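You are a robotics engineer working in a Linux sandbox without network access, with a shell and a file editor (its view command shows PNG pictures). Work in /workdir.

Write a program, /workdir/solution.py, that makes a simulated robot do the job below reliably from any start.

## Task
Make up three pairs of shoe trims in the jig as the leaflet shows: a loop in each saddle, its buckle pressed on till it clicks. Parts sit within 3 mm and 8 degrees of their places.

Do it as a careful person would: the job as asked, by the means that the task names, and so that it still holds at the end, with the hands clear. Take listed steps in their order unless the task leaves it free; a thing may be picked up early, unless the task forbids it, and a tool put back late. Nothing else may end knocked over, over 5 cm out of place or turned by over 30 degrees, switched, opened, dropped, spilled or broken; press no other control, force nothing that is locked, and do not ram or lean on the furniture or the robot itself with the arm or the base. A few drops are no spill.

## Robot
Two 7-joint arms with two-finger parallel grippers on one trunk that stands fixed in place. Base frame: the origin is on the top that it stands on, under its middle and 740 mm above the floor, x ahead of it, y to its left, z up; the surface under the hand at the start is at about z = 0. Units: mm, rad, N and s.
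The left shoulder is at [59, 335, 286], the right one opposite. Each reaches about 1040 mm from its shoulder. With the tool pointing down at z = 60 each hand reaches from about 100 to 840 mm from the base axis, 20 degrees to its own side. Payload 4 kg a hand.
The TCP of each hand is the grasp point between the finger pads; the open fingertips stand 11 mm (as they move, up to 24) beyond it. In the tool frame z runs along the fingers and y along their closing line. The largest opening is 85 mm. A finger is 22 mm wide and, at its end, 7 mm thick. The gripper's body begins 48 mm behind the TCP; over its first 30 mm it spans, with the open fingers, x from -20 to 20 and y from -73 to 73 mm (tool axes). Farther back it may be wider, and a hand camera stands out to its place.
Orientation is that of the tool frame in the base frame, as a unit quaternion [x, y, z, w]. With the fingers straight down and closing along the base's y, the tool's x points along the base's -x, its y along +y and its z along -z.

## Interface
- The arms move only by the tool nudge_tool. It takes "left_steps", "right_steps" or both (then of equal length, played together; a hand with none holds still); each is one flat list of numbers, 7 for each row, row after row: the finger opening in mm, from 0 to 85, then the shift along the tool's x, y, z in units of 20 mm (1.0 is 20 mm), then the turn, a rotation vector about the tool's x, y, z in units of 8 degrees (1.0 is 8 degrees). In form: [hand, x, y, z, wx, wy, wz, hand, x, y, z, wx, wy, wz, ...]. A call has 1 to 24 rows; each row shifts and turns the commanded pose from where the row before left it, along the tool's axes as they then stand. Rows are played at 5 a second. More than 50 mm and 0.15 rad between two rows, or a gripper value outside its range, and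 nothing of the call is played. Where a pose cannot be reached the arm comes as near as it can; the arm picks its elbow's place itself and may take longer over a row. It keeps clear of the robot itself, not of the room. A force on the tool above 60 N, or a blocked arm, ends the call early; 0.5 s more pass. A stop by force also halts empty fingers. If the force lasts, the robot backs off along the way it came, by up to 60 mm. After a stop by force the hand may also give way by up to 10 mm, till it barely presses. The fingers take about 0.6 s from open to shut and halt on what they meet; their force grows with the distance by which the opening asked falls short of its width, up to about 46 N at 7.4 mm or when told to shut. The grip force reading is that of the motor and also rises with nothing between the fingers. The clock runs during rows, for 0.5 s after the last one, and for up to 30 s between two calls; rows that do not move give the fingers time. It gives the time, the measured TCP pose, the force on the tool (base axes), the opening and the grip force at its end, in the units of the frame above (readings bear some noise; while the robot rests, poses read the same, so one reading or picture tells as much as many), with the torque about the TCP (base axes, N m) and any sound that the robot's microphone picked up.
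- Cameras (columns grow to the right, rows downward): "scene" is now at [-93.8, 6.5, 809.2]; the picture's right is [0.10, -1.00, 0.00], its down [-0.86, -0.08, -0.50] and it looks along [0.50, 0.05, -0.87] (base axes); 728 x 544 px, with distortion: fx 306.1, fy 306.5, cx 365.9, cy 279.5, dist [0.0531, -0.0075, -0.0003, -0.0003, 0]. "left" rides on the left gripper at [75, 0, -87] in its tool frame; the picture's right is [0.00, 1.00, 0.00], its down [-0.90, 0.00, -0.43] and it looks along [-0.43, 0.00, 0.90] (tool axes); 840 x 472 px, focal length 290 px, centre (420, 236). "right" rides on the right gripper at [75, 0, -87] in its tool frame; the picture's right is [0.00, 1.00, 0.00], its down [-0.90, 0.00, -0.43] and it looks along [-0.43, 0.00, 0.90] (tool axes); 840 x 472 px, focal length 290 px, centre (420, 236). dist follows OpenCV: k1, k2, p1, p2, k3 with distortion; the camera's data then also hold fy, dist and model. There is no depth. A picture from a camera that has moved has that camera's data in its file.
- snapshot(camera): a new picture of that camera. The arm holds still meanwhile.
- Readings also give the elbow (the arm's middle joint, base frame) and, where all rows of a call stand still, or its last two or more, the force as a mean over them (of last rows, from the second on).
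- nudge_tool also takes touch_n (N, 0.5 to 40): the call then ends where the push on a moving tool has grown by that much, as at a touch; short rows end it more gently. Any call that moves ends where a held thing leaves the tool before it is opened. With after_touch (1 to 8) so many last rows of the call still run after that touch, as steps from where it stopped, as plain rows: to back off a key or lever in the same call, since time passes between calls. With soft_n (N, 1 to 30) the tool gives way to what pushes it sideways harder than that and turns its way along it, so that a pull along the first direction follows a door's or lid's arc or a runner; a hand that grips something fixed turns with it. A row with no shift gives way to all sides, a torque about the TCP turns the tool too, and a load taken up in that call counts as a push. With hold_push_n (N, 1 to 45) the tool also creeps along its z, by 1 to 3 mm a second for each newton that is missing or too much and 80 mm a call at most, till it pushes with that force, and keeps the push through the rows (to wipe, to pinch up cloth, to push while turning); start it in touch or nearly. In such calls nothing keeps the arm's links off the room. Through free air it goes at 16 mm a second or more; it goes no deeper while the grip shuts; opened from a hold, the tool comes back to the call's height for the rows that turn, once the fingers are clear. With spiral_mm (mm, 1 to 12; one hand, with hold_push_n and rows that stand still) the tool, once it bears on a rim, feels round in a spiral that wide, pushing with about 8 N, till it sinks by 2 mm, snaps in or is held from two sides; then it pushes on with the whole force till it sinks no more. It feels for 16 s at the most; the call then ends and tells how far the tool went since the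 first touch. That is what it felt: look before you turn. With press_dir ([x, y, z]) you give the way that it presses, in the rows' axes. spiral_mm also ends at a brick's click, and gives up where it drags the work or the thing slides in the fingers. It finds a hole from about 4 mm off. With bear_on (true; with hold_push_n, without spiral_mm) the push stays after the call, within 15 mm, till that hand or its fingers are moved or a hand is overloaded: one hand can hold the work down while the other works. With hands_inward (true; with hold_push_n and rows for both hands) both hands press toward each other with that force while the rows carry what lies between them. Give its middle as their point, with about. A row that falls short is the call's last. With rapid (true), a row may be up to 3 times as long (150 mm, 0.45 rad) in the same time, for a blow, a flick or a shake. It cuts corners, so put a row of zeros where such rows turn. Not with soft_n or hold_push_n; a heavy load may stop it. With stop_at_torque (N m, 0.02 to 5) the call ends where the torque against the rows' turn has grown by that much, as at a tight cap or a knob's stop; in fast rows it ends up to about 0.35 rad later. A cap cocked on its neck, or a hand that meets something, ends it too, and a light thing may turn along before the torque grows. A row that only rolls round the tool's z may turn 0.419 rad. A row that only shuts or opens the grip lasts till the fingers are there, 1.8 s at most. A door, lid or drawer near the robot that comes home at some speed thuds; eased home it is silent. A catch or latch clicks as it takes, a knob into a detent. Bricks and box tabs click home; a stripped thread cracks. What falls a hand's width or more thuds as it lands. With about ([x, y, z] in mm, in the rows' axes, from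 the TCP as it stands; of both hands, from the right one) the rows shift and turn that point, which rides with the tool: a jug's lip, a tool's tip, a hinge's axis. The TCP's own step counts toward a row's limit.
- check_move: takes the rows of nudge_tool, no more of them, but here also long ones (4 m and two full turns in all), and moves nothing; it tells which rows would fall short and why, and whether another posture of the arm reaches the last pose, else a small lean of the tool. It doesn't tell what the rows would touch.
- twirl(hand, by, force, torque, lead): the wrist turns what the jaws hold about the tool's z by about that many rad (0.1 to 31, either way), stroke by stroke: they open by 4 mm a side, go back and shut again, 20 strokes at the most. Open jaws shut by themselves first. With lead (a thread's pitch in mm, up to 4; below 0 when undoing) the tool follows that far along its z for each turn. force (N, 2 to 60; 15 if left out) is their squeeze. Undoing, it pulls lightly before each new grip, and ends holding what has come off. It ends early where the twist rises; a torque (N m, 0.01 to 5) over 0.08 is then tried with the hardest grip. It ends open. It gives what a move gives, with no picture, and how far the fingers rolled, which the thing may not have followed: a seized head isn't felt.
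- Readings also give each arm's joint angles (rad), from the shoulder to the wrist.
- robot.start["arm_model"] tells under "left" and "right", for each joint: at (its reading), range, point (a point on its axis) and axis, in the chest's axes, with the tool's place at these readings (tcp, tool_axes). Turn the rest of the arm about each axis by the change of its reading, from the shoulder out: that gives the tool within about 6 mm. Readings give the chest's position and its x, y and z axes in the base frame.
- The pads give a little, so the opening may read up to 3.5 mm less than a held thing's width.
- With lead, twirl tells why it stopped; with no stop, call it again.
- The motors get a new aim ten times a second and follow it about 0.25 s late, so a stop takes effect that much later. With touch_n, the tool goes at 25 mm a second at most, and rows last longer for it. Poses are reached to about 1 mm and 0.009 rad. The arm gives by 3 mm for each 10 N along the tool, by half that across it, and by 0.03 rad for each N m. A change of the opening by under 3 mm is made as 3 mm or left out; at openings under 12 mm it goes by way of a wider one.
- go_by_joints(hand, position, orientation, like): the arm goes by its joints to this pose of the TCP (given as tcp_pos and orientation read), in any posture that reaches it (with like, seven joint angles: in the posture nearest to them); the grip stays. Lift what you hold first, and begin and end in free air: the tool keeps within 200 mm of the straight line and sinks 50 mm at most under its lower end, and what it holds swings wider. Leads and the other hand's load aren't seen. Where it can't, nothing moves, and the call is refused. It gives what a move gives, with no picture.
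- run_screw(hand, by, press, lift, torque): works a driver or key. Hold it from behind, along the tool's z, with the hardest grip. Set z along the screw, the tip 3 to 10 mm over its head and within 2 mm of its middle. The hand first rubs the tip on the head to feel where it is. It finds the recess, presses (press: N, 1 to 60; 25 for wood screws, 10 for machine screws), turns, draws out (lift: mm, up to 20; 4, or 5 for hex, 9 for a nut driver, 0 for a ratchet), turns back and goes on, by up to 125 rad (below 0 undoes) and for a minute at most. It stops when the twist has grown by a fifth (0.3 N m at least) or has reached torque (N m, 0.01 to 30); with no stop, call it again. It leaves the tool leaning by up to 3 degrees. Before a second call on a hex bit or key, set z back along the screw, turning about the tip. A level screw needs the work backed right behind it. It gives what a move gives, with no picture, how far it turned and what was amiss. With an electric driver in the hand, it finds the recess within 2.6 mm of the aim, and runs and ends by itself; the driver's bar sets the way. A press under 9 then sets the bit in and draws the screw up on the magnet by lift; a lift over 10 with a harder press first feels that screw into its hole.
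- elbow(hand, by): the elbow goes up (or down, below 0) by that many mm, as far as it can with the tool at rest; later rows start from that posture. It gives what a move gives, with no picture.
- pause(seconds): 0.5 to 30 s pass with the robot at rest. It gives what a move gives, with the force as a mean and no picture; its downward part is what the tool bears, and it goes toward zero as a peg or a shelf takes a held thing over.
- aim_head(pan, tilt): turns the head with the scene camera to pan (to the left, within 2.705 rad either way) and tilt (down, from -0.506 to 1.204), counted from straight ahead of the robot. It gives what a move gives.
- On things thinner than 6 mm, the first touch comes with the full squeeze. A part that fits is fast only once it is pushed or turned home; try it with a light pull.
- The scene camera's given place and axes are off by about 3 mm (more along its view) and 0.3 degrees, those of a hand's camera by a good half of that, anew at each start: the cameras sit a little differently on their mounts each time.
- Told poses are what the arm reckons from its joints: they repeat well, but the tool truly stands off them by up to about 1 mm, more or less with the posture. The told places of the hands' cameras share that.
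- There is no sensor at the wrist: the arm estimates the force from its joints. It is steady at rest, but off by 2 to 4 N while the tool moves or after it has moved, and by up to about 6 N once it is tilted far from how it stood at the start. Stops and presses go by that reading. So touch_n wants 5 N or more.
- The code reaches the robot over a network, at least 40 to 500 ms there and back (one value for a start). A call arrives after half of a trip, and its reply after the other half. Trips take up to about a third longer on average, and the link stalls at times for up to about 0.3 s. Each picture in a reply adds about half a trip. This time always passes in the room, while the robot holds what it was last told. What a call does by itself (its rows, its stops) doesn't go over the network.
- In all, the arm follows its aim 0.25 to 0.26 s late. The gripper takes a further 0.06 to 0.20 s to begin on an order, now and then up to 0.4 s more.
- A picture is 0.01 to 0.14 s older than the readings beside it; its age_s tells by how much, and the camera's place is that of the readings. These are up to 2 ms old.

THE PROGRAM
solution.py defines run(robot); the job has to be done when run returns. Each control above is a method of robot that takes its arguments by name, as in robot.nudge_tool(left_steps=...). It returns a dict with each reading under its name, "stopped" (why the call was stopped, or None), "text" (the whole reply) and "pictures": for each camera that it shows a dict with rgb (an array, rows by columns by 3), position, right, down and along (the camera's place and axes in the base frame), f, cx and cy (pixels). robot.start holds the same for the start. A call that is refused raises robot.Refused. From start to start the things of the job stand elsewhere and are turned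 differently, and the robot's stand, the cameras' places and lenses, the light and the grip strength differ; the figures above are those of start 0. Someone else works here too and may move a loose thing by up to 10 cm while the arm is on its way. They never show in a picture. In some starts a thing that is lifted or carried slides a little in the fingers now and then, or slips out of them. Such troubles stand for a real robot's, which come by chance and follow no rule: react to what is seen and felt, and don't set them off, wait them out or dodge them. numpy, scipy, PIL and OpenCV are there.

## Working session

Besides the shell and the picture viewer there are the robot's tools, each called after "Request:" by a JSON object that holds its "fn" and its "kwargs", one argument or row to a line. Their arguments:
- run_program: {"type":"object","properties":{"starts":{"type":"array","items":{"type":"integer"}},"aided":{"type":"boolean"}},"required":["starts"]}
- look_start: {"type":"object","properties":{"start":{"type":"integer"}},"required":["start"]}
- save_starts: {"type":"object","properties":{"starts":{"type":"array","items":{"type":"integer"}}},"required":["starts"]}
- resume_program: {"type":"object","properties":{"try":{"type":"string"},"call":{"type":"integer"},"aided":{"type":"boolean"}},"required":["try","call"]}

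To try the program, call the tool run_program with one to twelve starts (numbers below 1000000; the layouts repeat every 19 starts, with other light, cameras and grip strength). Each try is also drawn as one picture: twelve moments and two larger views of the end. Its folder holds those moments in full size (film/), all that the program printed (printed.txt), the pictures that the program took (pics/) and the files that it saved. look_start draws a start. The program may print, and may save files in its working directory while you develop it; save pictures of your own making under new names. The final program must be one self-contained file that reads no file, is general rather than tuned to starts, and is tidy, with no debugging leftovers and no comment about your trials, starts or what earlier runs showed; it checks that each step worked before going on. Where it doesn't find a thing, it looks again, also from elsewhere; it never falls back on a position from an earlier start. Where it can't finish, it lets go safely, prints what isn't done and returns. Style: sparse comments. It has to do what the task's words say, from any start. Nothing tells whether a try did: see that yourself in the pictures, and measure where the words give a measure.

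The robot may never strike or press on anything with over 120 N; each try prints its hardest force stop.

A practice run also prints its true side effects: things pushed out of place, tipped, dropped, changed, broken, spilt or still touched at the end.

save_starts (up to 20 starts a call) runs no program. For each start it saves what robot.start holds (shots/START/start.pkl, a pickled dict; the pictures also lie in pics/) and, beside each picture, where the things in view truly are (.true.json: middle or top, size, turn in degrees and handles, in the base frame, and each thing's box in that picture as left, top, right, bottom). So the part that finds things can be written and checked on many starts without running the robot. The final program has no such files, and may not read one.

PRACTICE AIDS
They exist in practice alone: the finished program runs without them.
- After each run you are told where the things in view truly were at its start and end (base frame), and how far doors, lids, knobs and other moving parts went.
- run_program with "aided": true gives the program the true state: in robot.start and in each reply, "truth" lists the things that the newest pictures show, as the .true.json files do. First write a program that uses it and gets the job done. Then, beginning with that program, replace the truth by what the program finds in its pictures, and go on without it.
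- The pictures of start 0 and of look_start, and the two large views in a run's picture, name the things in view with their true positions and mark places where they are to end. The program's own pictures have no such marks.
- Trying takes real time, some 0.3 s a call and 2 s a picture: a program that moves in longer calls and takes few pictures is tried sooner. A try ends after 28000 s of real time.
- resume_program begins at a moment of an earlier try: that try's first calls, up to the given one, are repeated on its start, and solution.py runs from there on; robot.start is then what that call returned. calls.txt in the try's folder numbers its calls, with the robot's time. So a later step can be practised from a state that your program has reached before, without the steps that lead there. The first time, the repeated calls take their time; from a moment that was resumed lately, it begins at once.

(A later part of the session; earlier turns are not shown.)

Request:
{"fn": "run_program", "kwargs": {
  "starts": [0,3],
  "aided": true
}}

```text
start 0: the program ran to its end; ended at 2972 s after 1738 calls; force stops 1, the hardest at 60 N; side effects: none; picture: runs/016_start0/film.png
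truly, at the start (base frame, mm): slotted loop middle [364.0, 112.0, 21.0], turned -100.0 degrees; slotted loop middle [374.0, 234.0, 15.0], turned -141.0 degrees; slotted loop middle [222.0, -106.0, 12.0], turned 19.0 degrees; slotted loop middle [368.0, 330.0, 6.0], turned 0.0 degrees; slotted loop middle [274.0, 214.0, 24.0], turned 145.0 degrees; slotted loop middle [265.0, 328.0, 6.0], turned -172.0 degrees; pronged buckle middle [203.0, -307.0, 23.0], turned -12.0 degrees; pronged buckle middle [313.0, -204.0, 23.0], turned -11.0 degrees; pronged buckle middle [224.0, -189.0, 23.0], turned -10.0 degrees; pronged buckle middle [302.0, -263.0, 23.0], turned -9.0 degrees; pronged buckle middle [214.0, -248.0, 23.0], turned -8.0 degrees; pronged buckle middle [292.0, -322.0, 23.0], turned -7.0 degrees; leaflet middle [562.0, -81.0, 133.0], turned -100.0 degrees; buckle rest middle [258.0, -255.0, 9.0], turned -100.0 degrees; loop rest middle [285.0, 194.0, 9.0], turned -81.0 degrees; gauge peg middle [355.0, 416.0, 45.0], turned -90.0 degrees
truly, at the end (base frame, mm): slotted loop middle [355.0, 64.0, 32.0], turned 0.0 degrees; slotted loop middle [267.0, 64.0, 32.0], turned -180.0 degrees; slotted loop middle [136.0, 68.0, 6.0], turned -61.0 degrees; slotted loop middle [141.0, 59.0, 11.0], turned -57.0 degrees; slotted loop middle [355.0, -64.0, 32.0], turned -180.0 degrees; slotted loop middle [424.0, -339.0, 6.0], turned -178.0 degrees; pronged buckle middle [355.0, 64.0, 38.0], turned 0.0 degrees; pronged buckle middle [324.0, -173.0, 6.0], turned -10.0 degrees; pronged buckle middle [148.0, 41.0, 15.0], turned -52.0 degrees; pronged buckle middle [300.0, -276.0, 18.0], turned -10.0 degrees; pronged buckle middle [355.0, -64.0, 38.0], turned 0.0 degrees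; pronged buckle middle [141.0, -61.0, 5.0], turned -90.0 degrees; fine hole punch middle [305.0, 504.0, 34.0], turned -90.0 degrees; wide hole punch middle [355.0, 504.0, 34.0], turned -90.0 degrees; gauge peg middle [305.0, 460.0, 45.0], turned -90.0 degrees; leather swatch middle [279.0, -650.0, 19.0], turned -90.0 degrees

start 3: the program ran to its end; ended at 3658 s after 1816 calls; force stops 0; side effects: none; picture: runs/016_start3/film.png
truly, at the start (base frame, mm): slotted loop middle [140.0, 267.0, 15.0], turned -176.0 degrees; slotted loop middle [369.0, 338.0, 9.0], turned 137.0 degrees; slotted loop middle [159.0, 153.0, 12.0], turned -173.0 degrees; slotted loop middle [224.0, 185.0, 15.0], turned -85.0 degrees; slotted loop middle [219.0, 387.0, 6.0], turned 159.0 degrees; slotted loop middle [312.0, 165.0, 15.0], turned 79.0 degrees; pronged buckle middle [222.0, -277.0, 23.0], turned 10.0 degrees; pronged buckle middle [286.0, -141.0, 23.0], turned 11.0 degrees; pronged buckle middle [198.0, -159.0, 23.0], turned 12.0 degrees; pronged buckle middle [298.0, -200.0, 23.0], turned 13.0 degrees; pronged buckle middle [210.0, -218.0, 23.0], turned 14.0 degrees; pronged buckle middle [310.0, -258.0, 23.0], turned 15.0 degrees; leaflet middle [509.0, 7.0, 133.0], turned -93.0 degrees; loop rest middle [255.0, 270.0, 9.0], turned -90.0 degrees; buckle rest middle [254.0, -209.0, 9.0], turned -78.0 degrees; gauge peg middle [305.0, 466.0, 45.0], turned -90.0 degrees
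truly, at the end (base frame, mm): slotted loop middle [305.0, 114.0, 32.0], turned -180.0 degrees; slotted loop middle [339.0, -340.0, 6.0], turned -30.0 degrees; slotted loop middle [136.0, -84.0, 6.0], turned -13.0 degrees; slotted loop middle [187.0, 186.0, 10.0], turned -13.0 degrees; slotted loop middle [226.0, -15.0, 38.0], turned -180.0 degrees; slotted loop middle [305.0, -14.0, 32.0], turned 0.0 degrees; pronged buckle middle [217.0, 117.0, 34.0], turned 180.0 degrees; pronged buckle middle [423.0, -379.0, 5.0], turned 16.0 degrees; pronged buckle middle [205.0, -141.0, 12.0], turned 13.0 degrees; pronged buckle middle [294.0, -183.0, 11.0], turned 13.0 degrees; pronged buckle middle [205.0, -194.0, 17.0], turned 13.0 degrees; pronged buckle middle [310.0, -245.0, 8.0], turned 23.0 degrees; wide hole punch middle [305.0, 554.0, 34.0], turned -90.0 degrees; fine hole punch middle [255.0, 554.0, 34.0], turned -90.0 degrees; gauge peg middle [255.0, 510.0, 45.0], turned -90.0 degrees; fine hole punch middle [305.0, 510.0, 34.0], turned -90.0 degrees
```

```bash
cd /workdir; head -75 runs/016_start0/log.txt | cut -c1-230; tail -1 runs/016_start*/log.txt
```

```text
#34 t68 SURVEY 2 rests; red l 0.94 [265 328   6]; black l 0.91 [368 330   6]; red l 0.89 [275 214  24]; silver b 0.56 [ 300 -263   23]; tan l 0.74 [364 113  21]; tan l 0.74 [375 235  16]; silver b 0.47 [ 222 -189   22]; gold b 0.4
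#34 t68 choose tan loop [364.5 112.7  21.4] y80.2 t4.8
  #38 inspect right 2 views 0.78 [362.3 111.5  21.5] y80.0 t6.2 err [-1.7 -0.5  0.5] -0.0 tilt 6
  #46 pick right w29 lean 6
  #47 held w25.5 part-in-tool [-5.2  0.8 33.8] pitch 11.1 roll -0.1 | was part-in-tool [ 0.2 -0.1 22.4] pitch 0.0 roll -0.1 err [  0.1   5.2 -10.5] 0.1 tilt 6
  #49 held w25.5 part-in-tool [-6.3 -0.5 33.6] pitch 11.1 roll -0.1 | was part-in-tool [-5.2  0.8 33.8] pitch 11.1 roll -0.1 err [ -4.3  -0.2 -11.1] 1.2 tilt 11
  #52 lower h -3.4 [353.   63.3  66.2] y-1.6 t168.9 off [0.1 0.4] F [1.4, -1.3, 1.6]
  #54 deliver True
#54 t117 choose black loop [ 221.9 -105.3   12.4] y19.0 t11.4
  #58 inspect right 2 views 0.88 [ 220.1 -105.7   12.8] y18.5 t12.2 err [-1.9  0.3  0.8] -0.5 tilt 11
  #66 pick right w29 lean 2
  #67 held w25.5 part-in-tool [-5.3 -1.6 37.7] pitch -3.0 roll -0.2 | was part-in-tool [ 1.1 -0.3 24.3] pitch -12.2 roll -0.2 err [ -7.7  -1.6 -11.8] -1.0 tilt 11
  #69 held w25.5 part-in-tool [-5.  -0.5 37.7] pitch -3.0 roll -0.2 | was part-in-tool [-5.3 -1.6 37.7] pitch -3.0 roll -0.2 err [ -7.6   0.1 -12.2] -1.2 tilt 8
  #72 lower h -2.9 [360.5  -1.1  69.3] y0.5 t177.0 off [0.1 0.1] F [0.5, -1.4, 0.9]
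  #74 deliver True
#74 t147 choose red loop [274.8 214.3  24.1] y144.7 t0.8
  #80 inspect left 2 views 0.73 [275.5 214.8  24.1] y144.5 t0.3 err [ 0.5 -0.2  0.1] -0.5 tilt 0
  #89 pick left w29 lean 0
  #90 held w25.5 part-in-tool [-6.4  0.1 33.5] pitch 10.4 roll 0.1 | was part-in-tool [-0.3 -0.1 22.6] pitch -0.0 roll 0.2 err [ -4.    3.2 -11. ] 0.8 tilt 0
  #92 held w25.5 part-in-tool [-5.8  0.9 33.6] pitch 10.4 roll 0.1 | was part-in-tool [-6.4  0.1 33.5] pitch 10.4 roll 0.1 err [ -2.6  -1.  -11.7] 0.9 tilt 10
  #95 lower h -3.5 [353.2 -63.   66.1] y-1.2 t169.6 off [0.2 0.5] F [0.3, -0.5, 0.5]
  #97 deliver True
#97 t190 choose tan loop [375.  234.9  16.4] y39.6 t19.1
  #102 inspect left 2 views 0.87 [375.3 234.5  16. ] y39.6 t18.6 err [1.3 0.5 1. ] 0.6 tilt 17
  #111 pick left w29 lean 1
  #112 held w25.5 part-in-tool [ 5.7  2.  32. ] pitch 32.7 roll -0.4 | was part-in-tool [ 5.1 -0.  25.9] pitch 18.0 roll -0.3 err [ 1.8 -0.9 -4.9] 2.1 tilt 17
   #117 nudge_tool stopped: stopped in row 8 (left hand): the force on the tool changed by as much as was asked; the commanded pose now lies on the row's line, as far along as th heard: None
  #117 lower h 5.0 [447.  202.   29.8] y58.5 t147.3 off [0.3 0.3] F [0.5, 0.1, 0.3]
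  #119 laid [460. 220.   6.] y60.0 t0.0
  #119 deliver False
#119 t226 choose tan loop [460. 220.   6.] y60.0 t0.0
  #125 inspect left 2 views 0.88 [458.8 219.5   6.1] y58.5 t0.6 err [ 0.8 -0.5  0.1] -0.5 tilt 0
  #134 pick left w29 lean 0
  #135 held w25.5 part-in-tool [-4.7  1.2 32.4] pitch 9.5 roll -0.3 | was part-in-tool [-0.2  0.5 22.1] pitch 0.2 roll -0.1 err [-1.8 -5.  -9.5] 0.5 tilt 0
  #137 held w25.5 part-in-tool [-4.8  1.  32.4] pitch 9.5 roll -0.3 | was part-in-tool [-4.7  1.2 32.4] pitch 9.5 roll -0.3 err [ -2.1  -0.4 -10.7] 1.4 tilt 10
  #140 lower h -3.4 [264.4  65.1  64.8] y-1.0 t170.5 off [0.4 0.1] F [-1.9, 0.3, -1.1]
  #142 deliver True
#142 t260 choose black loop [368.4 330.1   6.2] y0.1 t1.5
  #146 inspect left 2 views 0.86 [368.7 330.    5.9] y-0.1 t0.4 err [ 0.7 -0.  -0.1] -0.1 tilt 0
  #154 pick left w29 lean 1
  #155 held w25.5 part-in-tool [-6.   0.2 33.2] pitch 10.4 roll -0.2 | was part-in-tool [-0.2 -0.1 22.2] pitch -0.2 roll -0.0 err [ -5.5  -0.5 -11.1] 1.0 tilt 0
  #157 held w25.5 part-in-tool [-5.9  0.5 33.2] pitch 10.4 roll -0.2 | was part-in-tool [-6.   0.2 33.2] pitch 10.4 roll -0.2 err [ -3.5  -0.9 -11.6] 1.2 tilt 10
  #160 lower h -3.8 [264.6   0.7  65.7] y-1.1 t169.6 off [ 0.3 -0. ] F [-0.4, 0.4, 0.6]
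  #162 deliver True
#162 t295 choose red loop [265.4 327.9   5.9] y8.2 t0.6
  #167 inspect left 2 views 0.92 [265.6 328.    6.7] y8.1 t0.6 err [0.6 0.  0.7] 0.1 tilt 0
  #175 pick left w29 lean 12
  #176 held w25.5 part-in-tool [-4.1  0.6 34.4] pitch -4.4 roll -0.1 | was part-in-tool [ 1.4 -0.1 22.4] pitch -12.0 roll 0.0 err [ -7.4  -1.6 -10.1] 1.0 tilt 0
  #178 held w25.5 part-in-tool [-4.5  0.3 34.4] pitch -4.4 roll -0.1 | was part-in-tool [-4.1  0.6 34.4] pitch -4.4 roll -0.1 err [ -7.   -0.  -10.4] 1.3 tilt 7
  #181 lower h -3.0 [272.4 -63.7  66. ] y-0.7 t175.6 off [0.2 0.2] F [-0.7, 0.3, -0.9]
  #183 deliver True
#183 t328 choose black buckle [ 201.3 -306.5   24.4] y168.9 t0.0
  #188 inspect left 2 views 0.67 [ 203.3 -306.6   22.4] y168.0 t0.0 err [ 0.3  0.4 -0.6] 0.0 tilt 0
  #197 pick left w29 lean 0
  #198 held w28.9 part-in-tool [ 0.8 -0.3 21.5] pitch -0.0 roll -0.0 | was part-in-tool [ 0.1 -0.1 21.5] pitch -0.0 roll -0.0 err [ 1.4 -0.3  1.1] -0.0 tilt 0
  #200 held w28.9 part-in-tool [ 0.4 -0.1 21.9] pitch -0.6 roll 0.0 | was part-in-tool [ 0.8 -0.3 21.5] pitch -0.0 roll -0.0 err [0.1 0.4 0.4] 0.1 tilt 0
   #203 nudge_tool stopped: stopped in row 9 (left hand): the force on the tool changed by as much as was asked; the commanded pose now lies on the row's line, as far along as th heard: None
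  #203 lower h 3.7 [352.9  64.2  59.9] y0.3 t179.4 off [-0.1 -0.2] F [-0.6, -0.1, 0.9]
  #206 held w28.9 part-in-tool [ 0.2  0.1 21.9] pitch -0.6 roll 0.0 | was part-in-tool [ 0.4 -0.1 21.9] pitch -0.6 roll 0.0 err [ 0.6 -0.2 -0.2] 0.2 tilt 0
   #209 nudge_tool stopped: stopped in row 8 (left hand): the force on the tool changed by as much as was asked; the commanded pose now lies on the row's line, as far along as th heard: None
  #209 lower h 3.9 [353.3  64.1  59.9] y0.2 t179.4 off [ 0.3 -0.2] F [-1.2, 1.3, 1.9]
  #212 held w28.9 part-in-tool [ 0.5 -0.3 21.9] pitch -0.6 roll 0.0 | was part-in-tool [ 0.2  0.1 21.9] pitch -0.6 roll 0.0 err [0.4 0.1 0.3] 0.4 tilt 0
   #215 nudge_tool stopped: stopped in row 9 (left hand): the force on the tool changed by as much as was asked; the commanded pose now lies on the row's line, as far along as th heard: None
  #215 lower h 1.5 [354.4  64.   59.9] y-0.1 t179.4 off [ 0.3 -0.3] F [0.9, -0.8, -1.4]
   #218 nudge_tool stopped: None heard: snap
  #219 press True z 60.0
  #221 deliver True
#221 t380 choose silver buckle [ 300.5 -262.9   23. ] y170.9 t0.0
  #226 inspect right 2 views 0.54 [ 300.3 -262.7   23.8] y171.1 t3.0 err [-1.7  0.3  0.8] 0.1 tilt 0
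  #235 FAIL pick 1153 right [ 301.4 -263.    46.1] y-8.9 t177.0 at [ 304.  -263.3   98.7] w 42.1
  #235 pick False
#235 t409 choose silver buckle [ 300.3 -262.7   23.8] y171.1 t3.0
  #239 inspect right 2 views 0.55 [ 299.9 -263.6   23.8] y171.9 t3.1 err [-2.1 -0.6  0.8] 0.9 tilt 0
   #246 nudge_tool stopped: stopped in row 1 (right hand): the force on the tool passed its limit at 60 N (the readings are from after the stop); the commanded pose is now the me heard: None
  #247 pick right w29 lean 4tail: option used in invalid context -- 1
```

```bash
cd /workdir && ls && wc -l src/*.py && cat mk.sh && cat src/p1_geom.py src/p2_view.py src/p3_shapes.py
```

```text
base.py
collect.py
dev.py
devtail.py
ex1.py
ex2.py
ex3.py
ex4.py
ex5.py
ex6.py
ex7.py
ex8.py
g1.py
g1b.py
g2.py
g2b.py
g2m.py
geo.py
jig0.pkl
mk.sh
pics
runs
shots
solution.py
src
start0
v
vt.py
   71 src/p1_geom.py
   93 src/p2_view.py
  122 src/p3_shapes.py
  227 src/p4_match.py
  138 src/p5_room.py
  136 src/p6_arm.py
  169 src/p7_plan.py
  332 src/p8_job.py
 1288 total
cd /workdir; if [ "$1" = final ]; then cat src/p[1-9]*.py > solution.py; else cat src/p[1-9]*.py devtail.py > solution.py; fi; python -c "import ast;ast.parse(open('solution.py').read())"; wc -l solution.py
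"""Make up three pairs of shoe trims: a loop into each saddle of the jig, then a buckle onto each loop.

Lengths are in mm, poses are 4 x 4 matrices in the base frame, and most helpers work on stacks of them.
"""
import itertools

import cv2
import numpy as np
from scipy.interpolate import CubicSpline
from scipy.optimize import least_squares
from scipy.spatial.transform import Rotation

X, Y, Z = np.eye(3)
DEG = np.pi / 180


# ---------------------------------------------------------------- poses

def pose(shift=(0, 0, 0), turn=(0, 0, 0)):
    """The pose with this translation and rotation vector."""
    shift, turn = np.broadcast_arrays(np.asarray(shift, float), np.asarray(turn, float))
    T = np.zeros(shift.shape[:-1] + (4, 4))
    T[..., :3, :3] = Rotation.from_rotvec(turn.reshape(-1, 3).copy()).as_matrix().reshape(T[..., :3, :3].shape)
    T[..., :3, 3], T[..., 3, 3] = shift, 1
    return T


def spin(axis, angle):
    return pose(turn=np.asarray(angle)[..., None] * axis)


def frame(x, y, z, origin):
    T = np.zeros(np.shape(x)[:-1] + (4, 4))
    T[..., :3, :], T[..., 3, 3] = np.stack(np.broadcast_arrays(x, y, z, origin), -1), 1
    return T


def inv(T):
    return np.linalg.inv(T)


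def moved(T, points):
    return points @ np.swapaxes(T[..., :3, :3], -1, -2) + T[..., None, :3, 3]


def turned(T, vectors):
    return vectors @ np.swapaxes(T[..., :3, :3], -1, -2)


def rotvec(T):
    return Rotation.from_matrix(T[:3, :3]).as_rotvec()


def norm(v):
    return np.linalg.norm(v, axis=-1)


def unit(v):
    return v / np.maximum(norm(v), 1e-9)[..., None]


def dot(a, b):
    return (a * b).sum(-1)


def grid(*axes):
    return np.array(list(itertools.product(*axes)), float)


def wrap(angle):
    return (angle + np.pi) % (2 * np.pi) - np.pi


# ---------------------------------------------------------------- pictures

AREA = (-120, 680, -820, 820)
CAMERA = frame(Y, unit(np.array([-.9027, 0, -.4303])), unit(np.array([-.4303, 0, .9027])), np.array([75, 0, -87.4]))


def fingertip(opening):
    """How far the fingertips stand beyond the TCP."""
    return np.interp(opening, [0, 15, 29, 40, 55, 70, 85], [23.8, 24.1, 23.5, 22.3, 19.9, 16.2, 10.8])


def cells(area, step):
    return np.stack(np.meshgrid(np.arange(area[0], area[1], step), np.arange(area[2], area[3], step), indexing='ij'), -1)


def within(value, low, high, soft):
    return np.clip(np.minimum(value - low, high - value) / soft + .5, 0, 1)


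# Each colour is a range of redness, yellowness and lightness, as logarithms and relative to the table.
COLOURS = {
    'red': lambda r, y, l: within(r, .42, 9, .2) * within(y, -9, .2, .15),
    'tan': lambda r, y, l: within(r - .35 * y, .02, .1, .03) * within(y, .11, .36, .06) * within(l, -.8, 9, .2),
    'black': lambda r, y, l: within(r, -.1, .12, .08) * within(y - .6 * r, -.3, -.03, .07) * within(l, -9, -.45, .4),
    'gold': lambda r, y, l: within(y - 1.3 * r, .16, 9, .12) * within(r, -.03, .45, .05),
    'silver': lambda r, y, l: within(r, -.12, .1, .06) * within(y - .3 * r, -.25, -.025, .04) * within(l, -.35, 9, .25),
    'table': lambda r, y, l: within(r, -.06, .06, .03) * within(y, -.05, .07, .03) * within(l, -.6, .45, .2),
}


class Lens:
    """What is learnt about one camera: how it sits on its mount, and the colour it gives the table."""

    def __init__(self):
        self.offset, self.table = np.eye(4), None

    def learn_table(self, views):
        tops = [view.from_above(view.rgb, (80, 460, -550, 550), 5, 0) for view in views]
        colours = np.concatenate([top[known] for top, known in tops]).astype(float)
        colours = colours[colours.max(1) < 1.55 * colours.min(1)]
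        self.table = np.median(colours, 0)
        for _ in range(4):
            self.table = colours[(abs(np.log((colours + 1) / self.table)) < .2).all(1)].mean(0)


class View:
    def __init__(self, picture, lens, opening=None):
        self.rgb, self.lens, self.opening = picture['rgb'], lens, opening
        self.told = frame(*(np.array(picture[k], float) for k in ('right', 'down', 'along', 'position')))
        self.focal = np.array([picture['f'], picture.get('fy', picture['f'])])
        self.centre = np.array([picture['cx'], picture['cy']]) - .5
        self.radial = picture.get('dist', (0, 0))[:2]
        self.image = cv2.GaussianBlur(self.rgb.astype('f4'), (0, 0), .6)
        self.likenesses = {}

    def likeness(self, colour):
        if colour not in self.likenesses:
            r, g, b = np.moveaxis(np.log((self.image + 3) / self.lens.table.astype('f4')), -1, 0)
            self.likenesses[colour] = COLOURS[colour](r - g, g - b, g)
        return self.likenesses[colour]

    @property
    def camera(self):
        return self.told @ self.lens.offset

    def pixels(self, points):
        p = moved(inv(self.camera), points)
        a = p[..., :2] / np.maximum(p[..., 2:], 1)
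        r2 = np.minimum(dot(a, a), 4)[..., None]
        return self.centre + self.focal * a * (1 + self.radial[0] * r2 + self.radial[1] * r2 ** 2)

    def shows(self, uv):
        """Which pixels lie in the picture and clear of the fingers."""
        ok = ((uv > 4) & (uv < np.array(self.rgb.shape[1::-1]) - 5)).all(-1)
        if self.opening is None:
            return ok
        tip = moved(inv(CAMERA), np.array([[11, 0, fingertip(self.opening)]]))[0]
        a = (uv - self.centre) / self.focal
        between = (abs(a[..., 0]) < (self.opening / 2 + 1) / 135) & (a[..., 1] < .5)
        return ok & ((a[..., 1] < tip[1] / tip[2] - .015) | between)

    def sample(self, image, uv):
        flat = uv.reshape(-1, uv.shape[-2], 2).astype('f4')
        out = cv2.remap(image, flat, None, cv2.INTER_LINEAR, borderMode=cv2.BORDER_REPLICATE)
        return out.reshape(uv.shape[:-1] + image.shape[2:])

    def from_above(self, image, area, step, z):
        """The image as it would look from straight above if all lay at height z, and where that is known."""
        xy = cells(area, step)
        uv = self.pixels(np.dstack([xy, np.full(xy.shape[:2], z)]))
        return self.sample(image, uv), self.shows(uv)


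# ---------------------------------------------------------------- shapes

def mirrored(items):
    """Pairs of points together with their mirror images in x and in y."""
    return np.concatenate([np.array(items, float) * [sx, sy, 1] for sx in (1, -1) for sy in (1, -1)])


def rectangle(x0, x1, y0, y1, z):
    corners = np.array([[x0, y0, z], [x1, y0, z], [x1, y1, z], [x0, y1, z]], float)
    return np.stack([corners, np.roll(corners, -1, 0)], 1)


def dotted(lines, spacing):
    """Points along straight lines, and the direction at each."""
    points, tangents = [], []
    for a, b in lines:
        n = max(1, round(norm(b - a) / spacing))
        points.append(a + (b - a) * (np.arange(n)[:, None] + .5) / n)
        tangents.append(np.tile(unit(b - a), (n, 1)))
    return np.concatenate(points), np.concatenate(tangents)


class Fixture:
    """A thing made of boxes that stands on the table and is recognised by its upper edges."""

    def __init__(self, boxes, lines, levels):
        self.boxes, self.levels = np.sort(boxes, 1), levels
        self.points, self.tangents = dotted(lines, 6)
        self.sides, self.firmness = np.ones((1, len(self.points)), bool), 1e9

    def hides(self, eye, points):
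        ray = (points - eye)[..., None, :] + 1e-9
        a, b = (self.boxes[:, 0] + .3 - eye) / ray, (self.boxes[:, 1] - .3 - eye) / ray
        enter, leave = np.minimum(a, b).max(-1), np.maximum(a, b).min(-1)
        return ((enter < leave) & (enter < .995)).any(-1)

    def outline(self, eye):
        return self.points, self.tangents, ~self.hides(eye, self.points)


SADDLES = grid((44, -44), (64, 0, -64), (0,))
SADDLE_BOXES = mirrored([[(35.2, -1, 0), (37.4, 19.1, 33)], [(25.4, 17, 0), (37.4, 19.1, 33)], [(25.4, -1, 0), (37.4, 19.1, 26)],
                         [(-1, -1, 0), (26, 9.9, 26)], [(11, -1, 0), (22, 8.8, 30.2)]])
SADDLE_LINES = mirrored([[(37.4, 0, 33), (37.4, 19.1, 33)], [(35.2, 0, 33), (35.2, 17, 33)], [(25.4, 19.1, 33), (37.4, 19.1, 33)],
                         [(25.4, 17, 33), (33.2, 17, 33)], [(11, 0, 34), (11, 8.8, 34)], [(22, 0, 30.2), (22, 8.8, 30.2)],
                         [(0, 9.85, 25.7), (11, 9.85, 25.7)], [(25.4, 9.85, 25.7), (25.4, 15.1, 25.7)]])
JIG = Fixture(np.concatenate([[[(-106, -100, 0), (82.5, 100, 12)]]] + [SADDLE_BOXES + s for s in SADDLES]),
              np.concatenate([rectangle(-105.9, 82.5, -99.7, 99.7, 11.2), rectangle(-102.6, -86.5, -60, 60, 12.5)]
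                             + [SADDLE_LINES + s for s in SADDLES]), levels=(12, 32))
REST = Fixture(np.array([[(-95, -80, 0), (95, 80, 6)]] + [[(-88, y - 9, 0), (88, y + 9, 18)] for y in (-60, 0, 60)], float),
               np.concatenate([rectangle(-95, 95, -79.7, 79.7, 5.5)] + [rectangle(-88, 88, y - 8.8, y + 8.8, 17.8) for y in (-60, 0, 60)]),
               levels=(6, 18))


class Part:
    """A small part, recognised by the outline of its rims. Its length lies along x and its face looks along z.

    Each rim point has a tangent, an outward direction, and a cross-section: half width, half height and rounding.
    """

    def __init__(self, name, rims, face, skin, firmness, seat, sure):
        self.name, self.face, self.skin, self.firmness, self.seat, self.sure = name, face, skin, firmness, seat, sure
        self.points, tangents, outward, self.sections = (np.concatenate([np.broadcast_to(rim[k], rim[0].shape) for rim in rims])
                                                         for k in range(4))
        self.tangents = unit(tangents)
        self.outward = unit(outward - dot(outward, self.tangents)[:, None] * self.tangents)
        self.upward = np.cross(self.tangents, self.outward)
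        outer = (dot(self.outward, self.points) > 9) & (norm(self.points) > 11.6)
        self.sides = (np.array([X, -X, Y, -Y]) @ self.outward.T > .7) & outer
        self.box = grid(*zip(skin.min(0), skin.max(0)))

    def outline(self, eye):
        """The outline as seen from there, with tangents that all run the same way round."""
        normal = unit(np.cross(self.tangents, eye - self.points))
        side = np.sign(dot(normal, self.outward))[..., None]
        facing = np.sign(dot(eye - self.points, self.upward))[..., None]
        wide, high, rounding = self.sections.T[..., None]
        points = self.points + wide * self.outward + high * facing * self.upward + rounding * side * normal
        return points, -self.tangents * side, np.ones(points.shape[:-1], bool)


def loop_arch(x, y=0, lower=0):
    x, y = np.broadcast_arrays(x, y)
    return np.stack([x, y, 6 - 6.2 * (x / 30) ** 2 - .4 * (x / 30) ** 4 - lower], -1)


def loop_shape():
    x = np.linspace(-29, 29, 17)
    sides = [(loop_arch(x, s * 14.52, 1.35), loop_arch(x + .1) - loop_arch(x), s * Y, (0, 1.3, 0)) for s in (1, -1)]
    ends = [(grid((s * 30.3,), np.linspace(-12, 12, 8), (-3.4,)), Y, s * X, (0, 0, 2.5)) for s in (1, -1)]
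    face = loop_arch(*grid(np.linspace(-26, 26, 7), (-10, -4, 4, 10)).T, 1.3)
    top = loop_arch(*grid(np.linspace(-32.8, 32.8, 95), np.linspace(-14.5, 14.5, 43)).T)
    under = np.where(abs(top[:, :1]) > 27, top * [1, 1, 0] - 6 * Z, top - 2.7 * Z)
    return Part('loop', sides + ends, face, np.concatenate([top, under]), firmness=300, seat=32, sure=.65)


def buckle_shape():
    knots = np.array([(25.1, 0), (24.45, 4.5), (21, 8.6), (15, 11.2), (9, 11.95), (4, 11.17), (0, 11)])
    knots = np.concatenate([knots, knots[-2::-1] * [-1, 1]])
    curve = CubicSpline(np.arange(25), np.concatenate([knots, knots[-2::-1] * [1, -1]]), bc_type='periodic')

    def arch(xy):
        return np.column_stack([xy, 1.5 - 4.65 * (xy[:, 0] / 25) ** 2])

    u = np.arange(.3, 24, .6)
    centre, tangents = arch(curve(u)), unit(arch(curve(u + .01)) - arch(curve(u - .01)))
    outward, inner = np.cross(tangents, Z), abs(centre[:, 0]) > 11
    rims = [(centre, tangents, outward, (.35, 0, 2.05)), (centre[inner], tangents[inner], -outward[inner], (.35, 0, 2.05))]
    for s in (1, -1):
        rims += [(grid((s * 10.5,), (-4, -1.5, 1.5, 4), (2.6,)), Y, s * X, 0), (grid((-9, -6, 6, 9), (s * 5.55,), (3.1,)), X, s * Y, 0),
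                 (grid((s * 3.6,), (-7.3, 7.3), (2.9,)), Y, s * X, 0)]
    plate = arch(np.concatenate([curve(np.arange(0, 24, .1)) * [1.1, 1.21] * k for k in np.linspace(0, 1, 40)]))
    skin = np.concatenate([plate + 2.3 * Z, np.maximum(plate - 1.5 * Z, [-99, -99, -4.65])])
    return Part('buckle', rims, centre + Z, skin, firmness=10, seat=38, sure=.45)


LOOP, BUCKLE = loop_shape(), buckle_shape()

# The leaflet's colours for the jig's three columns, from left to right as seen from its label.
WANTED = {LOOP: ('tan', 'black', 'red'), BUCKLE: ('black', 'silver', 'gold')}
```

```bash
cd /workdir && cat src/p4_match.py src/p5_room.py
```

```text
# ---------------------------------------------------------------- finding things

def edge_field(views, area, step, z):
    """The direction of the edges that lie at height z, as a doubled angle, averaged over the views."""
    total, count = 0, 0
    for view in views:
        top, known = view.from_above(view.image, area, step, z)
        top = np.log(top + 20)
        gx, gy = cv2.Sobel(top, -1, 0, 1) / 8, cv2.Sobel(top, -1, 1, 0) / 8
        xx, yy, xy = dot(gx, gx), dot(gy, gy), dot(gx, gy)
        total = total + np.dstack([xx - yy, 2 * xy]) * (known / (xx + yy + .04 ** 2))[..., None]
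        count = count + known
    return (total / np.maximum(count, 1)[..., None]).astype('f4')


def match(field, points, weights, step, blur):
    """For every cell, the weighted sum of the field at these points when they are placed there."""
    half = int(norm(points[:, :2]).max() / step) + 2
    kernel = np.zeros((2 * half + 1, 2 * half + 1), 'f4')
    np.add.at(kernel, tuple(np.round(points[:, :2] / step + half).astype(int).T), weights)
    return cv2.GaussianBlur(cv2.filter2D(field, -1, kernel, borderType=cv2.BORDER_CONSTANT), (0, 0), blur / step)


def edge_match(field, points, tangents, step):
    angle = 2 * np.arctan2(tangents[:, 1], tangents[:, 0])
    return -sum(match(field[..., c], points, wave(angle), step, step / 2) for c, wave in enumerate((np.cos, np.sin)))


def colour_field(views, colour, area, step, z):
    """How much of this colour there is at height z, trusting near and steep views the most."""
    total, count = 0, 1e-3
    for view in views:
        top, known = view.from_above(view.likeness(colour), area, step, z)
        eye = view.camera[:3, 3]
        weight = known * (eye[2] / (dot(cells(area, step) - eye[:2], cells(area, step) - eye[:2]) + eye[2] ** 2) * 300) ** 2
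        total, count = total + weight * top, count + weight
    return (total / count).astype('f4')


def peaks(scores, area, step, yaws, count, apart):
    """The best places in a stack of score maps, one map for each yaw: a list of (score, pose)."""
    best, xy, found = scores.max(0), cells(area, step), []
    for _ in range(count):
        i = np.unravel_index(best.argmax(), best.shape)
        found.append((best[i], pose([*xy[i], 0], Z * yaws[scores[:, i[0], i[1]].argmax()])))
        best = np.where(norm(xy - xy[i]) < apart, -np.inf, best)
    return found


def spot_fixture(shape, views, area, step, yaws, count=1):
    level = abs(shape.points[:, 2:] - shape.levels).argmin(1)
    fields = [edge_field(views, area, step, z) for z in shape.levels]
    scores = np.array([sum(edge_match(field, moved(T, shape.points[level == k]), turned(T, shape.tangents[level == k]), step)
                           for k, field in enumerate(fields)) for T in spin(Z, yaws)])
    return peaks(scores / len(shape.points), area, step, yaws, count, 120)


def spot_part(shape, colour, views, area, step, z, count=1):
    field, yaws = colour_field(views, colour, area, step, z), np.arange(0, 180, 12) * DEG
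    beside = shape.points + 5.5 * shape.outward
    beside = beside[abs(beside[:, :2]).max(1) > 17]
    points = np.concatenate([shape.face, beside])
    weights = np.r_[np.full(len(shape.face), 1 / len(shape.face)), np.full(len(beside), -.8 / len(beside))]
    scores = np.array([match(field, moved(T, points), weights, step, 1.5) for T in spin(Z, yaws)])
    return [(score, pose(Z * z) @ T) for score, T in peaks(scores, area, step, yaws, count, 26)]


TINTS = np.array([[.3, .3, .3], [3, -3, 0], [0, 2, -2]], 'f4').T


def edge_hints(view, points, tangents, reach, colour=None, shiny=False):
    """Search across each model edge for the edge in the picture.

    Gives how many pixels away it is, how that changes as the point moves, and how strong the edge is.
    """
    camera = view.camera
    uv = view.pixels(points)
    along = unit(view.pixels(points + .2 * tangents) - uv)
    across = along[..., ::-1] * [1, -1]
    p = moved(inv(camera), points)
    depth = np.maximum(p[..., 2:], 1)
    rate = turned(camera, np.concatenate([across, -dot(across, p[..., :2])[..., None] / depth], -1)) * view.focal[0] / depth
    step = .5 if reach < 4 else 1
    steps = np.arange(-reach - 3, reach + 3.01, step)
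    line = uv[..., None, :] + steps[:, None] * across[..., None, :]
    profile = sum(view.sample(view.image, line + k * along[..., None, :]) for k in (-1, 0, 1)) / 3
    if shiny:
        slope = contrast = norm(np.gradient(np.log(profile + 10) @ TINTS, step, axis=-2))
    else:
        slope = norm(np.gradient(profile, step, axis=-2))
        contrast = slope / (profile.mean(-1) + 25)
    crest = (slope >= np.roll(slope, 1, -1)) & (slope >= np.roll(slope, -1, -1)) & (abs(steps) <= reach)
    merit = crest * np.minimum(contrast, .15) * np.exp(-(steps / reach) ** 2)
    if colour:
        like, k = view.sample(view.likeness(colour), line), round(1.5 / step)
        merit = merit * (.15 + .85 * np.clip(np.roll(like, k, -1) - .6 * np.roll(like, -k, -1), 0, 1))
    k = np.clip(merit.argmax(-1), 1, len(steps) - 2)[..., None]
    before, at, after = (np.take_along_axis(slope, k + d, -1)[..., 0] for d in (-1, 0, 1))
    offset = steps[k[..., 0]] + step * np.clip(.5 * (before - after) / np.minimum(before - 2 * at + after, -1e-6), -1, 1)
    return offset, rate, np.clip(merit.max(-1) / .06, 0, 1), view.shows(uv) & (p[..., 2] > 30)


def solve(jacobian, offsets, weights, scale, stiffness):
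    """A robust least-squares step."""
    step = np.zeros(jacobian.shape[:-2] + jacobian.shape[-1:])
    for width in (3 * scale, scale, scale, scale):
        w = weights / (1 + ((offsets - dot(jacobian, step[..., None, :])) / width) ** 2) ** 2
        weighted = np.swapaxes(jacobian * w[..., None], -1, -2)
        step = np.linalg.solve(weighted @ jacobian + np.diag(stiffness), weighted @ offsets[..., None])[..., 0]
    return step


def twist_rates(T, points, rate):
    """How the offsets change as the frame T shifts along and turns about its own axes."""
    rate = turned(inv(T), rate)
    return np.concatenate([rate, np.cross(moved(inv(T), points), rate)], -1)


FLAT = np.array([.1, .1, 1e9, 1e12, 1e12, 100])
LEVEL = np.array([.3, .3, .3, 1e12, 1e12, 100])
PLANAR = np.array([.3, .3, 1e9, 1e12, 1e12, 100])
PINCHED = np.array([.3, .3, .3, 1e12, 100, 100])
FREE = np.array([.3, .3, .3, 100, 100, 100])


def calibrate(lens, views, jig):
    """Fit the camera's seat on the hand and the jig's pose together. Gives that pose and the share of edges that agree."""
    for reach in (6, 6, 4, 3, 3, 2, 1.5, 1.5):
        found = []
        for view in views:
            points, tangents, visible = JIG.outline(moved(inv(jig), view.camera[None, :3, 3]))
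            points = moved(jig, points)
            offset, rate, strength, shown = edge_hints(view, points, turned(jig, tangents), reach)
            rates = np.hstack([twist_rates(jig, points, rate), -twist_rates(view.camera, points, rate)])
            found.append((rates, offset, strength * visible * shown, visible * shown))
        rates, offsets, weights, counted = map(np.concatenate, zip(*found))
        step = solve(rates, offsets, weights, reach / 3, np.r_[FLAT, 1, 1, 1, 3e4, 3e4, 3e4])
        jig, lens.offset = jig @ pose(step[:3], step[3:6]), lens.offset @ pose(step[6:9], step[9:])
    return jig, (weights * (abs(offsets) < .6)).sum() / max(counted.sum(), 1)


def refine(shape, views, poses, reaches, stiffness=FREE, colour=None):
    """Pull each of the poses onto the edges in the views. Gives them, and how well each point of the outline agrees.

    A seventh unknown lets the outline swell or shrink, since shiny rims look thinner than they are.
    """
    for reach in reaches:
        found = []
        for view in views:
            points, tangents, visible = shape.outline(moved(inv(poses), view.camera[None, :3, 3]))
            points = moved(poses, points)
            offset, rate, strength, shown = edge_hints(view, points, turned(poses, tangents), reach, colour, shape is BUCKLE)
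            rates = np.concatenate([twist_rates(poses, points, rate), norm(rate)[..., None]], -1)
            found.append((rates, offset, strength * visible * shown, visible * shown))
        rates, offsets, weights, counted = (np.concatenate(column, 1) for column in zip(*found))
        step = solve(rates, offsets, weights, reach / 3, np.r_[stiffness, shape.firmness * len(views)])
        poses = poses @ pose(step[:, :3], step[:, 3:6])
    agree = weights * np.exp(-((offsets - dot(rates, step[:, None])) / .8) ** 2)
    sides = np.tile(shape.sides, len(views)).astype(float)
    seen = counted @ sides.T
    weakest = np.where(seen > 2, agree @ sides.T / np.maximum(seen, 1), 1).min(1)
    overall = agree.sum(1) / np.maximum(counted.sum(1), .5 * len(shape.points))
    return poses, overall * np.sqrt(np.minimum(1, weakest / .35 + .1))


def adjusted(shape, views, T, reaches=(5, 4, 3, 2, 2)):
    """The fixture's pose as these views have it, or the old one if they don't show it well."""
    if not views:
        return T
    poses, scores = refine(shape, views, T[None], reaches, FLAT)
    return poses[0] if scores[0] > .3 and norm(poses[0, :3, 3] - T[:3, 3]) < 7 else T


def around(T, radius):
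    return T[0, 3] - radius, T[0, 3] + radius, T[1, 3] - radius, T[1, 3] + radius


def coloured(shape, colour, views, poses):
    """How much of the part's face has this colour."""
    uv = [view.pixels(moved(poses, shape.face)) for view in views]
    shown = np.array([view.shows(p) for view, p in zip(views, uv)])
    like = np.array([view.sample(view.likeness(colour), p) for view, p in zip(views, uv)])
    return (like * shown).sum((0, 2)) / np.maximum(shown.sum((0, 2)), len(shape.face) / 3)


LEANS = pose(turn=np.array([(0, 0, 0), (22, 0, 0), (-22, 0, 0), (0, 18, 0), (0, -18, 0), (50, 0, 0), (-50, 0, 0)]) * DEG)
LIES = np.concatenate([LEANS, spin(X, np.pi) @ LEANS, spin(X, np.array([90, -90]) * DEG)])
NUDGES = pose(np.array([(0, 0, 0), X, -X, Y, -Y]))


def levelled(T):
    """The same pose with its tilt taken out."""
    return pose(T[:3, 3], Z * np.arctan2(T[1, 0], T[0, 0]))


def best_fit(shape, colour, views, poses, stages, stiffness=FREE):
    """Refine the poses in stages of (reaches, how many to keep). Gives the best one and its score."""
    for reaches, keep in stages:
        poses, agree = refine(shape, views, poses, reaches, stiffness, colour)
        scores = agree * np.sqrt(coloured(shape, colour, views, poses))
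        best = np.argsort(-scores)[:keep]
        poses, scores = poses[best], scores[best]
    return poses[0], scores[0]


def fit_part(shape, colour, views, near, radius=24):
    """Find the part near there, however it lies. Gives its pose and a score."""
    spots = [spot_part(shape, colour, views, around(near, radius + 45), 1.5, z, 3) for z in (6, 15, 24, 33)]
    spots = sorted(((s, T) for level in spots for s, T in level if norm(T[:2, 3] - near[:2, 3]) < radius), key=lambda spot: -spot[0])
    spots = np.array([T for _, T in spots[:2]] + [levelled(near)])
    starts = np.concatenate([*(spots[:, None] @ LIES), near[None]])
    T, score = best_fit(shape, colour, views, starts, (((8, 6, 5), 12), ((4, 3, 3), 4), ((2, 2, 2), 1)))
    if shape is BUCKLE:
        starts = np.concatenate([levelled(T) @ NUDGES, spots])
        flat, flat_score = best_fit(shape, colour, views, starts, (((4, 3, 3, 2, 2), 1),), LEVEL)
        if flat_score > .86 * score:
            return flat, flat_score
    return T, score


def best_views(views, T, count=3):
    """The nearest views that show this place whole."""
    rim = moved(pose(T[:3, 3]), ring(28, 0))
    showing = [view for view in views if view.shows(view.pixels(rim)).mean() > .8]
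    return sorted(showing, key=lambda view: norm(view.camera[:3, 3] - T[:3, 3]))[:count]


# ---------------------------------------------------------------- keeping clear

def ring(radius, z):
    angle = np.arange(8) * np.pi / 4
    return np.stack([radius * np.cos(angle), radius * np.sin(angle), np.full(8, z)], 1)


def paired(points, opening):
    one = points + [0, opening / 2, fingertip(opening)]
    return np.concatenate([one, one * [1, -1, 1]])


def fingertips(opening):
    return paired(grid((-11, -5.5, 0, 5.5, 11), (0, 3.5, 7), (0,)), opening)


def fingers(opening):
    """Points on the two fingers, in the tool frame."""
    shaft = np.concatenate([grid((-11, 11), (0, 7), (-5, -12, -20, -29)), grid((-8, 0, 8), (13,), (-5, -12, -20, -29)),
                            grid((-18, 0, 18), (2, 20), (-38,)), grid((-13, 13), (33,), (-42,))])
    return np.concatenate([fingertips(opening), paired(shaft, opening)])


HAND_BODY = np.concatenate([grid((-20, 20), (-35, 0, 35), (-48,)), grid((-14, 14), (-73, 73), (-55, -90)),
                            grid((63, 92), (-16, 16), (-83,)), grid((102,), (-16, 16), (-105,)),
                            grid((-57,), (-20, 20), (-80, -120)), grid((50, 85), (-52, 0, 52), (-140,)),
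                            ring(40, -100), ring(40, -150), ring(44, -200), ring(46, -255), ring(48, -310)])


def disc(radius):
    return cv2.getStructuringElement(cv2.MORPH_ELLIPSE, (2 * radius + 1,) * 2)


def index(points):
    i = np.clip(np.round(points[..., 0] - AREA[0]), 0, AREA[1] - AREA[0] - 1)
    j = np.clip(np.round(points[..., 1] - AREA[2]), 0, AREA[3] - AREA[2] - 1)
    return i.astype(int), j.astype(int)


def gap(heights, points):
    """How far the lowest of these points is above what lies under it."""
    return (points[..., 2] - heights[index(points)]).min(-1)


def robot_heights():
    xy = cells(AREA, 1)
    heights = np.zeros(xy.shape[:2], 'f4')
    heights[norm(xy) < 48] = 100
    heights[(xy[..., 0] < -15) & (abs(xy[..., 1]) < 30)] = 900
    heights[norm(abs(xy - [60, 0]) - [0, 330]) < 48] = 340
    return heights


def leaflet_heights(view, beyond):
    """The leaflets are the white things behind the jig; they lean back from their lower edges."""
    area, step = (beyond, AREA[1], AREA[2], AREA[3]), 4
    top, known = view.from_above(view.rgb / view.lens.table, area, step, 0)
    white = ((top.min(2) > 1.22) & (top.max(2) < 1.3 * top.min(2)) & known).astype('u1')
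    white = cv2.morphologyEx(white, cv2.MORPH_CLOSE, np.ones((5, 5), 'u1'))
    white = cv2.morphologyEx(white, cv2.MORPH_OPEN, np.ones((3, 5), 'u1'))
    front = np.where(white.any(0), beyond + step * white.argmax(0), AREA[1] - 30).repeat(step)
    return np.clip(2.2 * (np.arange(AREA[0], AREA[1])[:, None] - front + 8), 0, 275).astype('f4')


def stamp_fixture(heights, shape, T):
    for low, high in shape.boxes[np.argsort(shape.boxes[:, 1, 2])]:
        corners = moved(T, rectangle(low[0], high[0], low[1], high[1], 0)[:, 0])
        corners = np.round((corners[:, 1::-1] - [AREA[2], AREA[0]]) * 16).astype('i4')
        cv2.fillConvexPoly(heights, corners, float(high[2]), shift=4)


class Item:
    def __init__(self, shape, colour, T, score=1):
        self.shape, self.colour, self.pose, self.score = shape, colour, T, score

    def distance(self, T):
        return norm(self.pose[:3, 3] - T[:3, 3])


class Room:
    """What stands on the table, as far as it is known."""

    def __init__(self, scene, jig):
        self.jig, self.rests, self.loose, self.seated = jig, [], [], {}
        self.walls = np.maximum(robot_heights(), leaflet_heights(scene, jig[0, 3] + 90))
        self.clutter = np.zeros_like(self.walls)
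        self.ceiling = np.maximum(cv2.dilate(self.walls, disc(12)) + 12, 72)

    def seat(self, shape, saddle):
        return self.jig @ pose(SADDLES[saddle] + Z * shape.seat)

    def heights(self, without=()):
        heights = np.zeros_like(self.walls)
        for shape, T in [(REST, T) for T in self.rests] + [(JIG, self.jig)]:
            stamp_fixture(heights, shape, T)
        for item in [*self.loose, *self.seated.values()]:
            if item not in without:
                skin = moved(item.pose, item.shape.skin)
                np.maximum.at(heights, index(skin), skin[:, 2])
        return np.maximum(heights, self.walls)

    def settle(self, item):
        """A part can't lie inside what it lies on: raise it if its fit says so."""
        under = cv2.erode(self.heights(self.loose), disc(2))
        item.pose = pose(Z * np.clip(-.3 - gap(under, moved(item.pose, item.shape.skin)), 0, 3)) @ item.pose

    def find_rests(self, views, area):
        spots = spot_fixture(REST, views, area, 2.5, np.arange(0, 180, 3) * DEG, 5)
        spots = [T for score, T in spots if score > .3 and norm(T[:3, 3] - self.jig[:3, 3]) > 130]
        self.rests = [adjusted(REST, best_views(views, T, 4), T) for T in spots]

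    def find_parts(self, views, area):
        found = []
        for shape, colours in WANTED.items():
            for colour in colours:
                for hint, near in spot_part(shape, colour, views, area, 2, 14 if shape is LOOP else 22, 8):
                    showing = best_views(views, near)
                    if hint > .12 and showing and self.walls[index(near[:3, 3])] < 15:
                        found.append(Item(shape, colour, *fit_part(shape, colour, showing, near)))
        self.loose = []
        for item in sorted(found, key=lambda item: -item.score / item.shape.sure):
            known = any(item.distance(other.pose) < 16 or (item.colour == other.colour and item.distance(other.pose) < 27)
                        for other in self.loose)
            known |= any(item.distance(other.pose) < 12 for other in self.seated.values() if other.colour == item.colour)
            if item.score > .45 * item.shape.sure and -3 < item.pose[2, 3] < 80 and not known:
                self.loose.append(item)
                self.settle(item)

    def find_clutter(self, views, area):
        """Whatever is neither bare table nor known counts as an obstacle, and so does what was not seen."""
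        bare = np.zeros(self.walls.shape, bool)
        seen = (colour_field(views, 'table', area, 2, 0) > .35).repeat(2, 0).repeat(2, 1)
        i, j = index(np.array([area[0], area[2]]))
        bare[i:i + seen.shape[0], j:j + seen.shape[1]] = seen
        unknown = ~bare & (cv2.dilate(self.heights(), disc(12)) == 0)
        self.clutter = 66 * cv2.morphologyEx(unknown.astype('f4'), cv2.MORPH_OPEN, disc(3))
```

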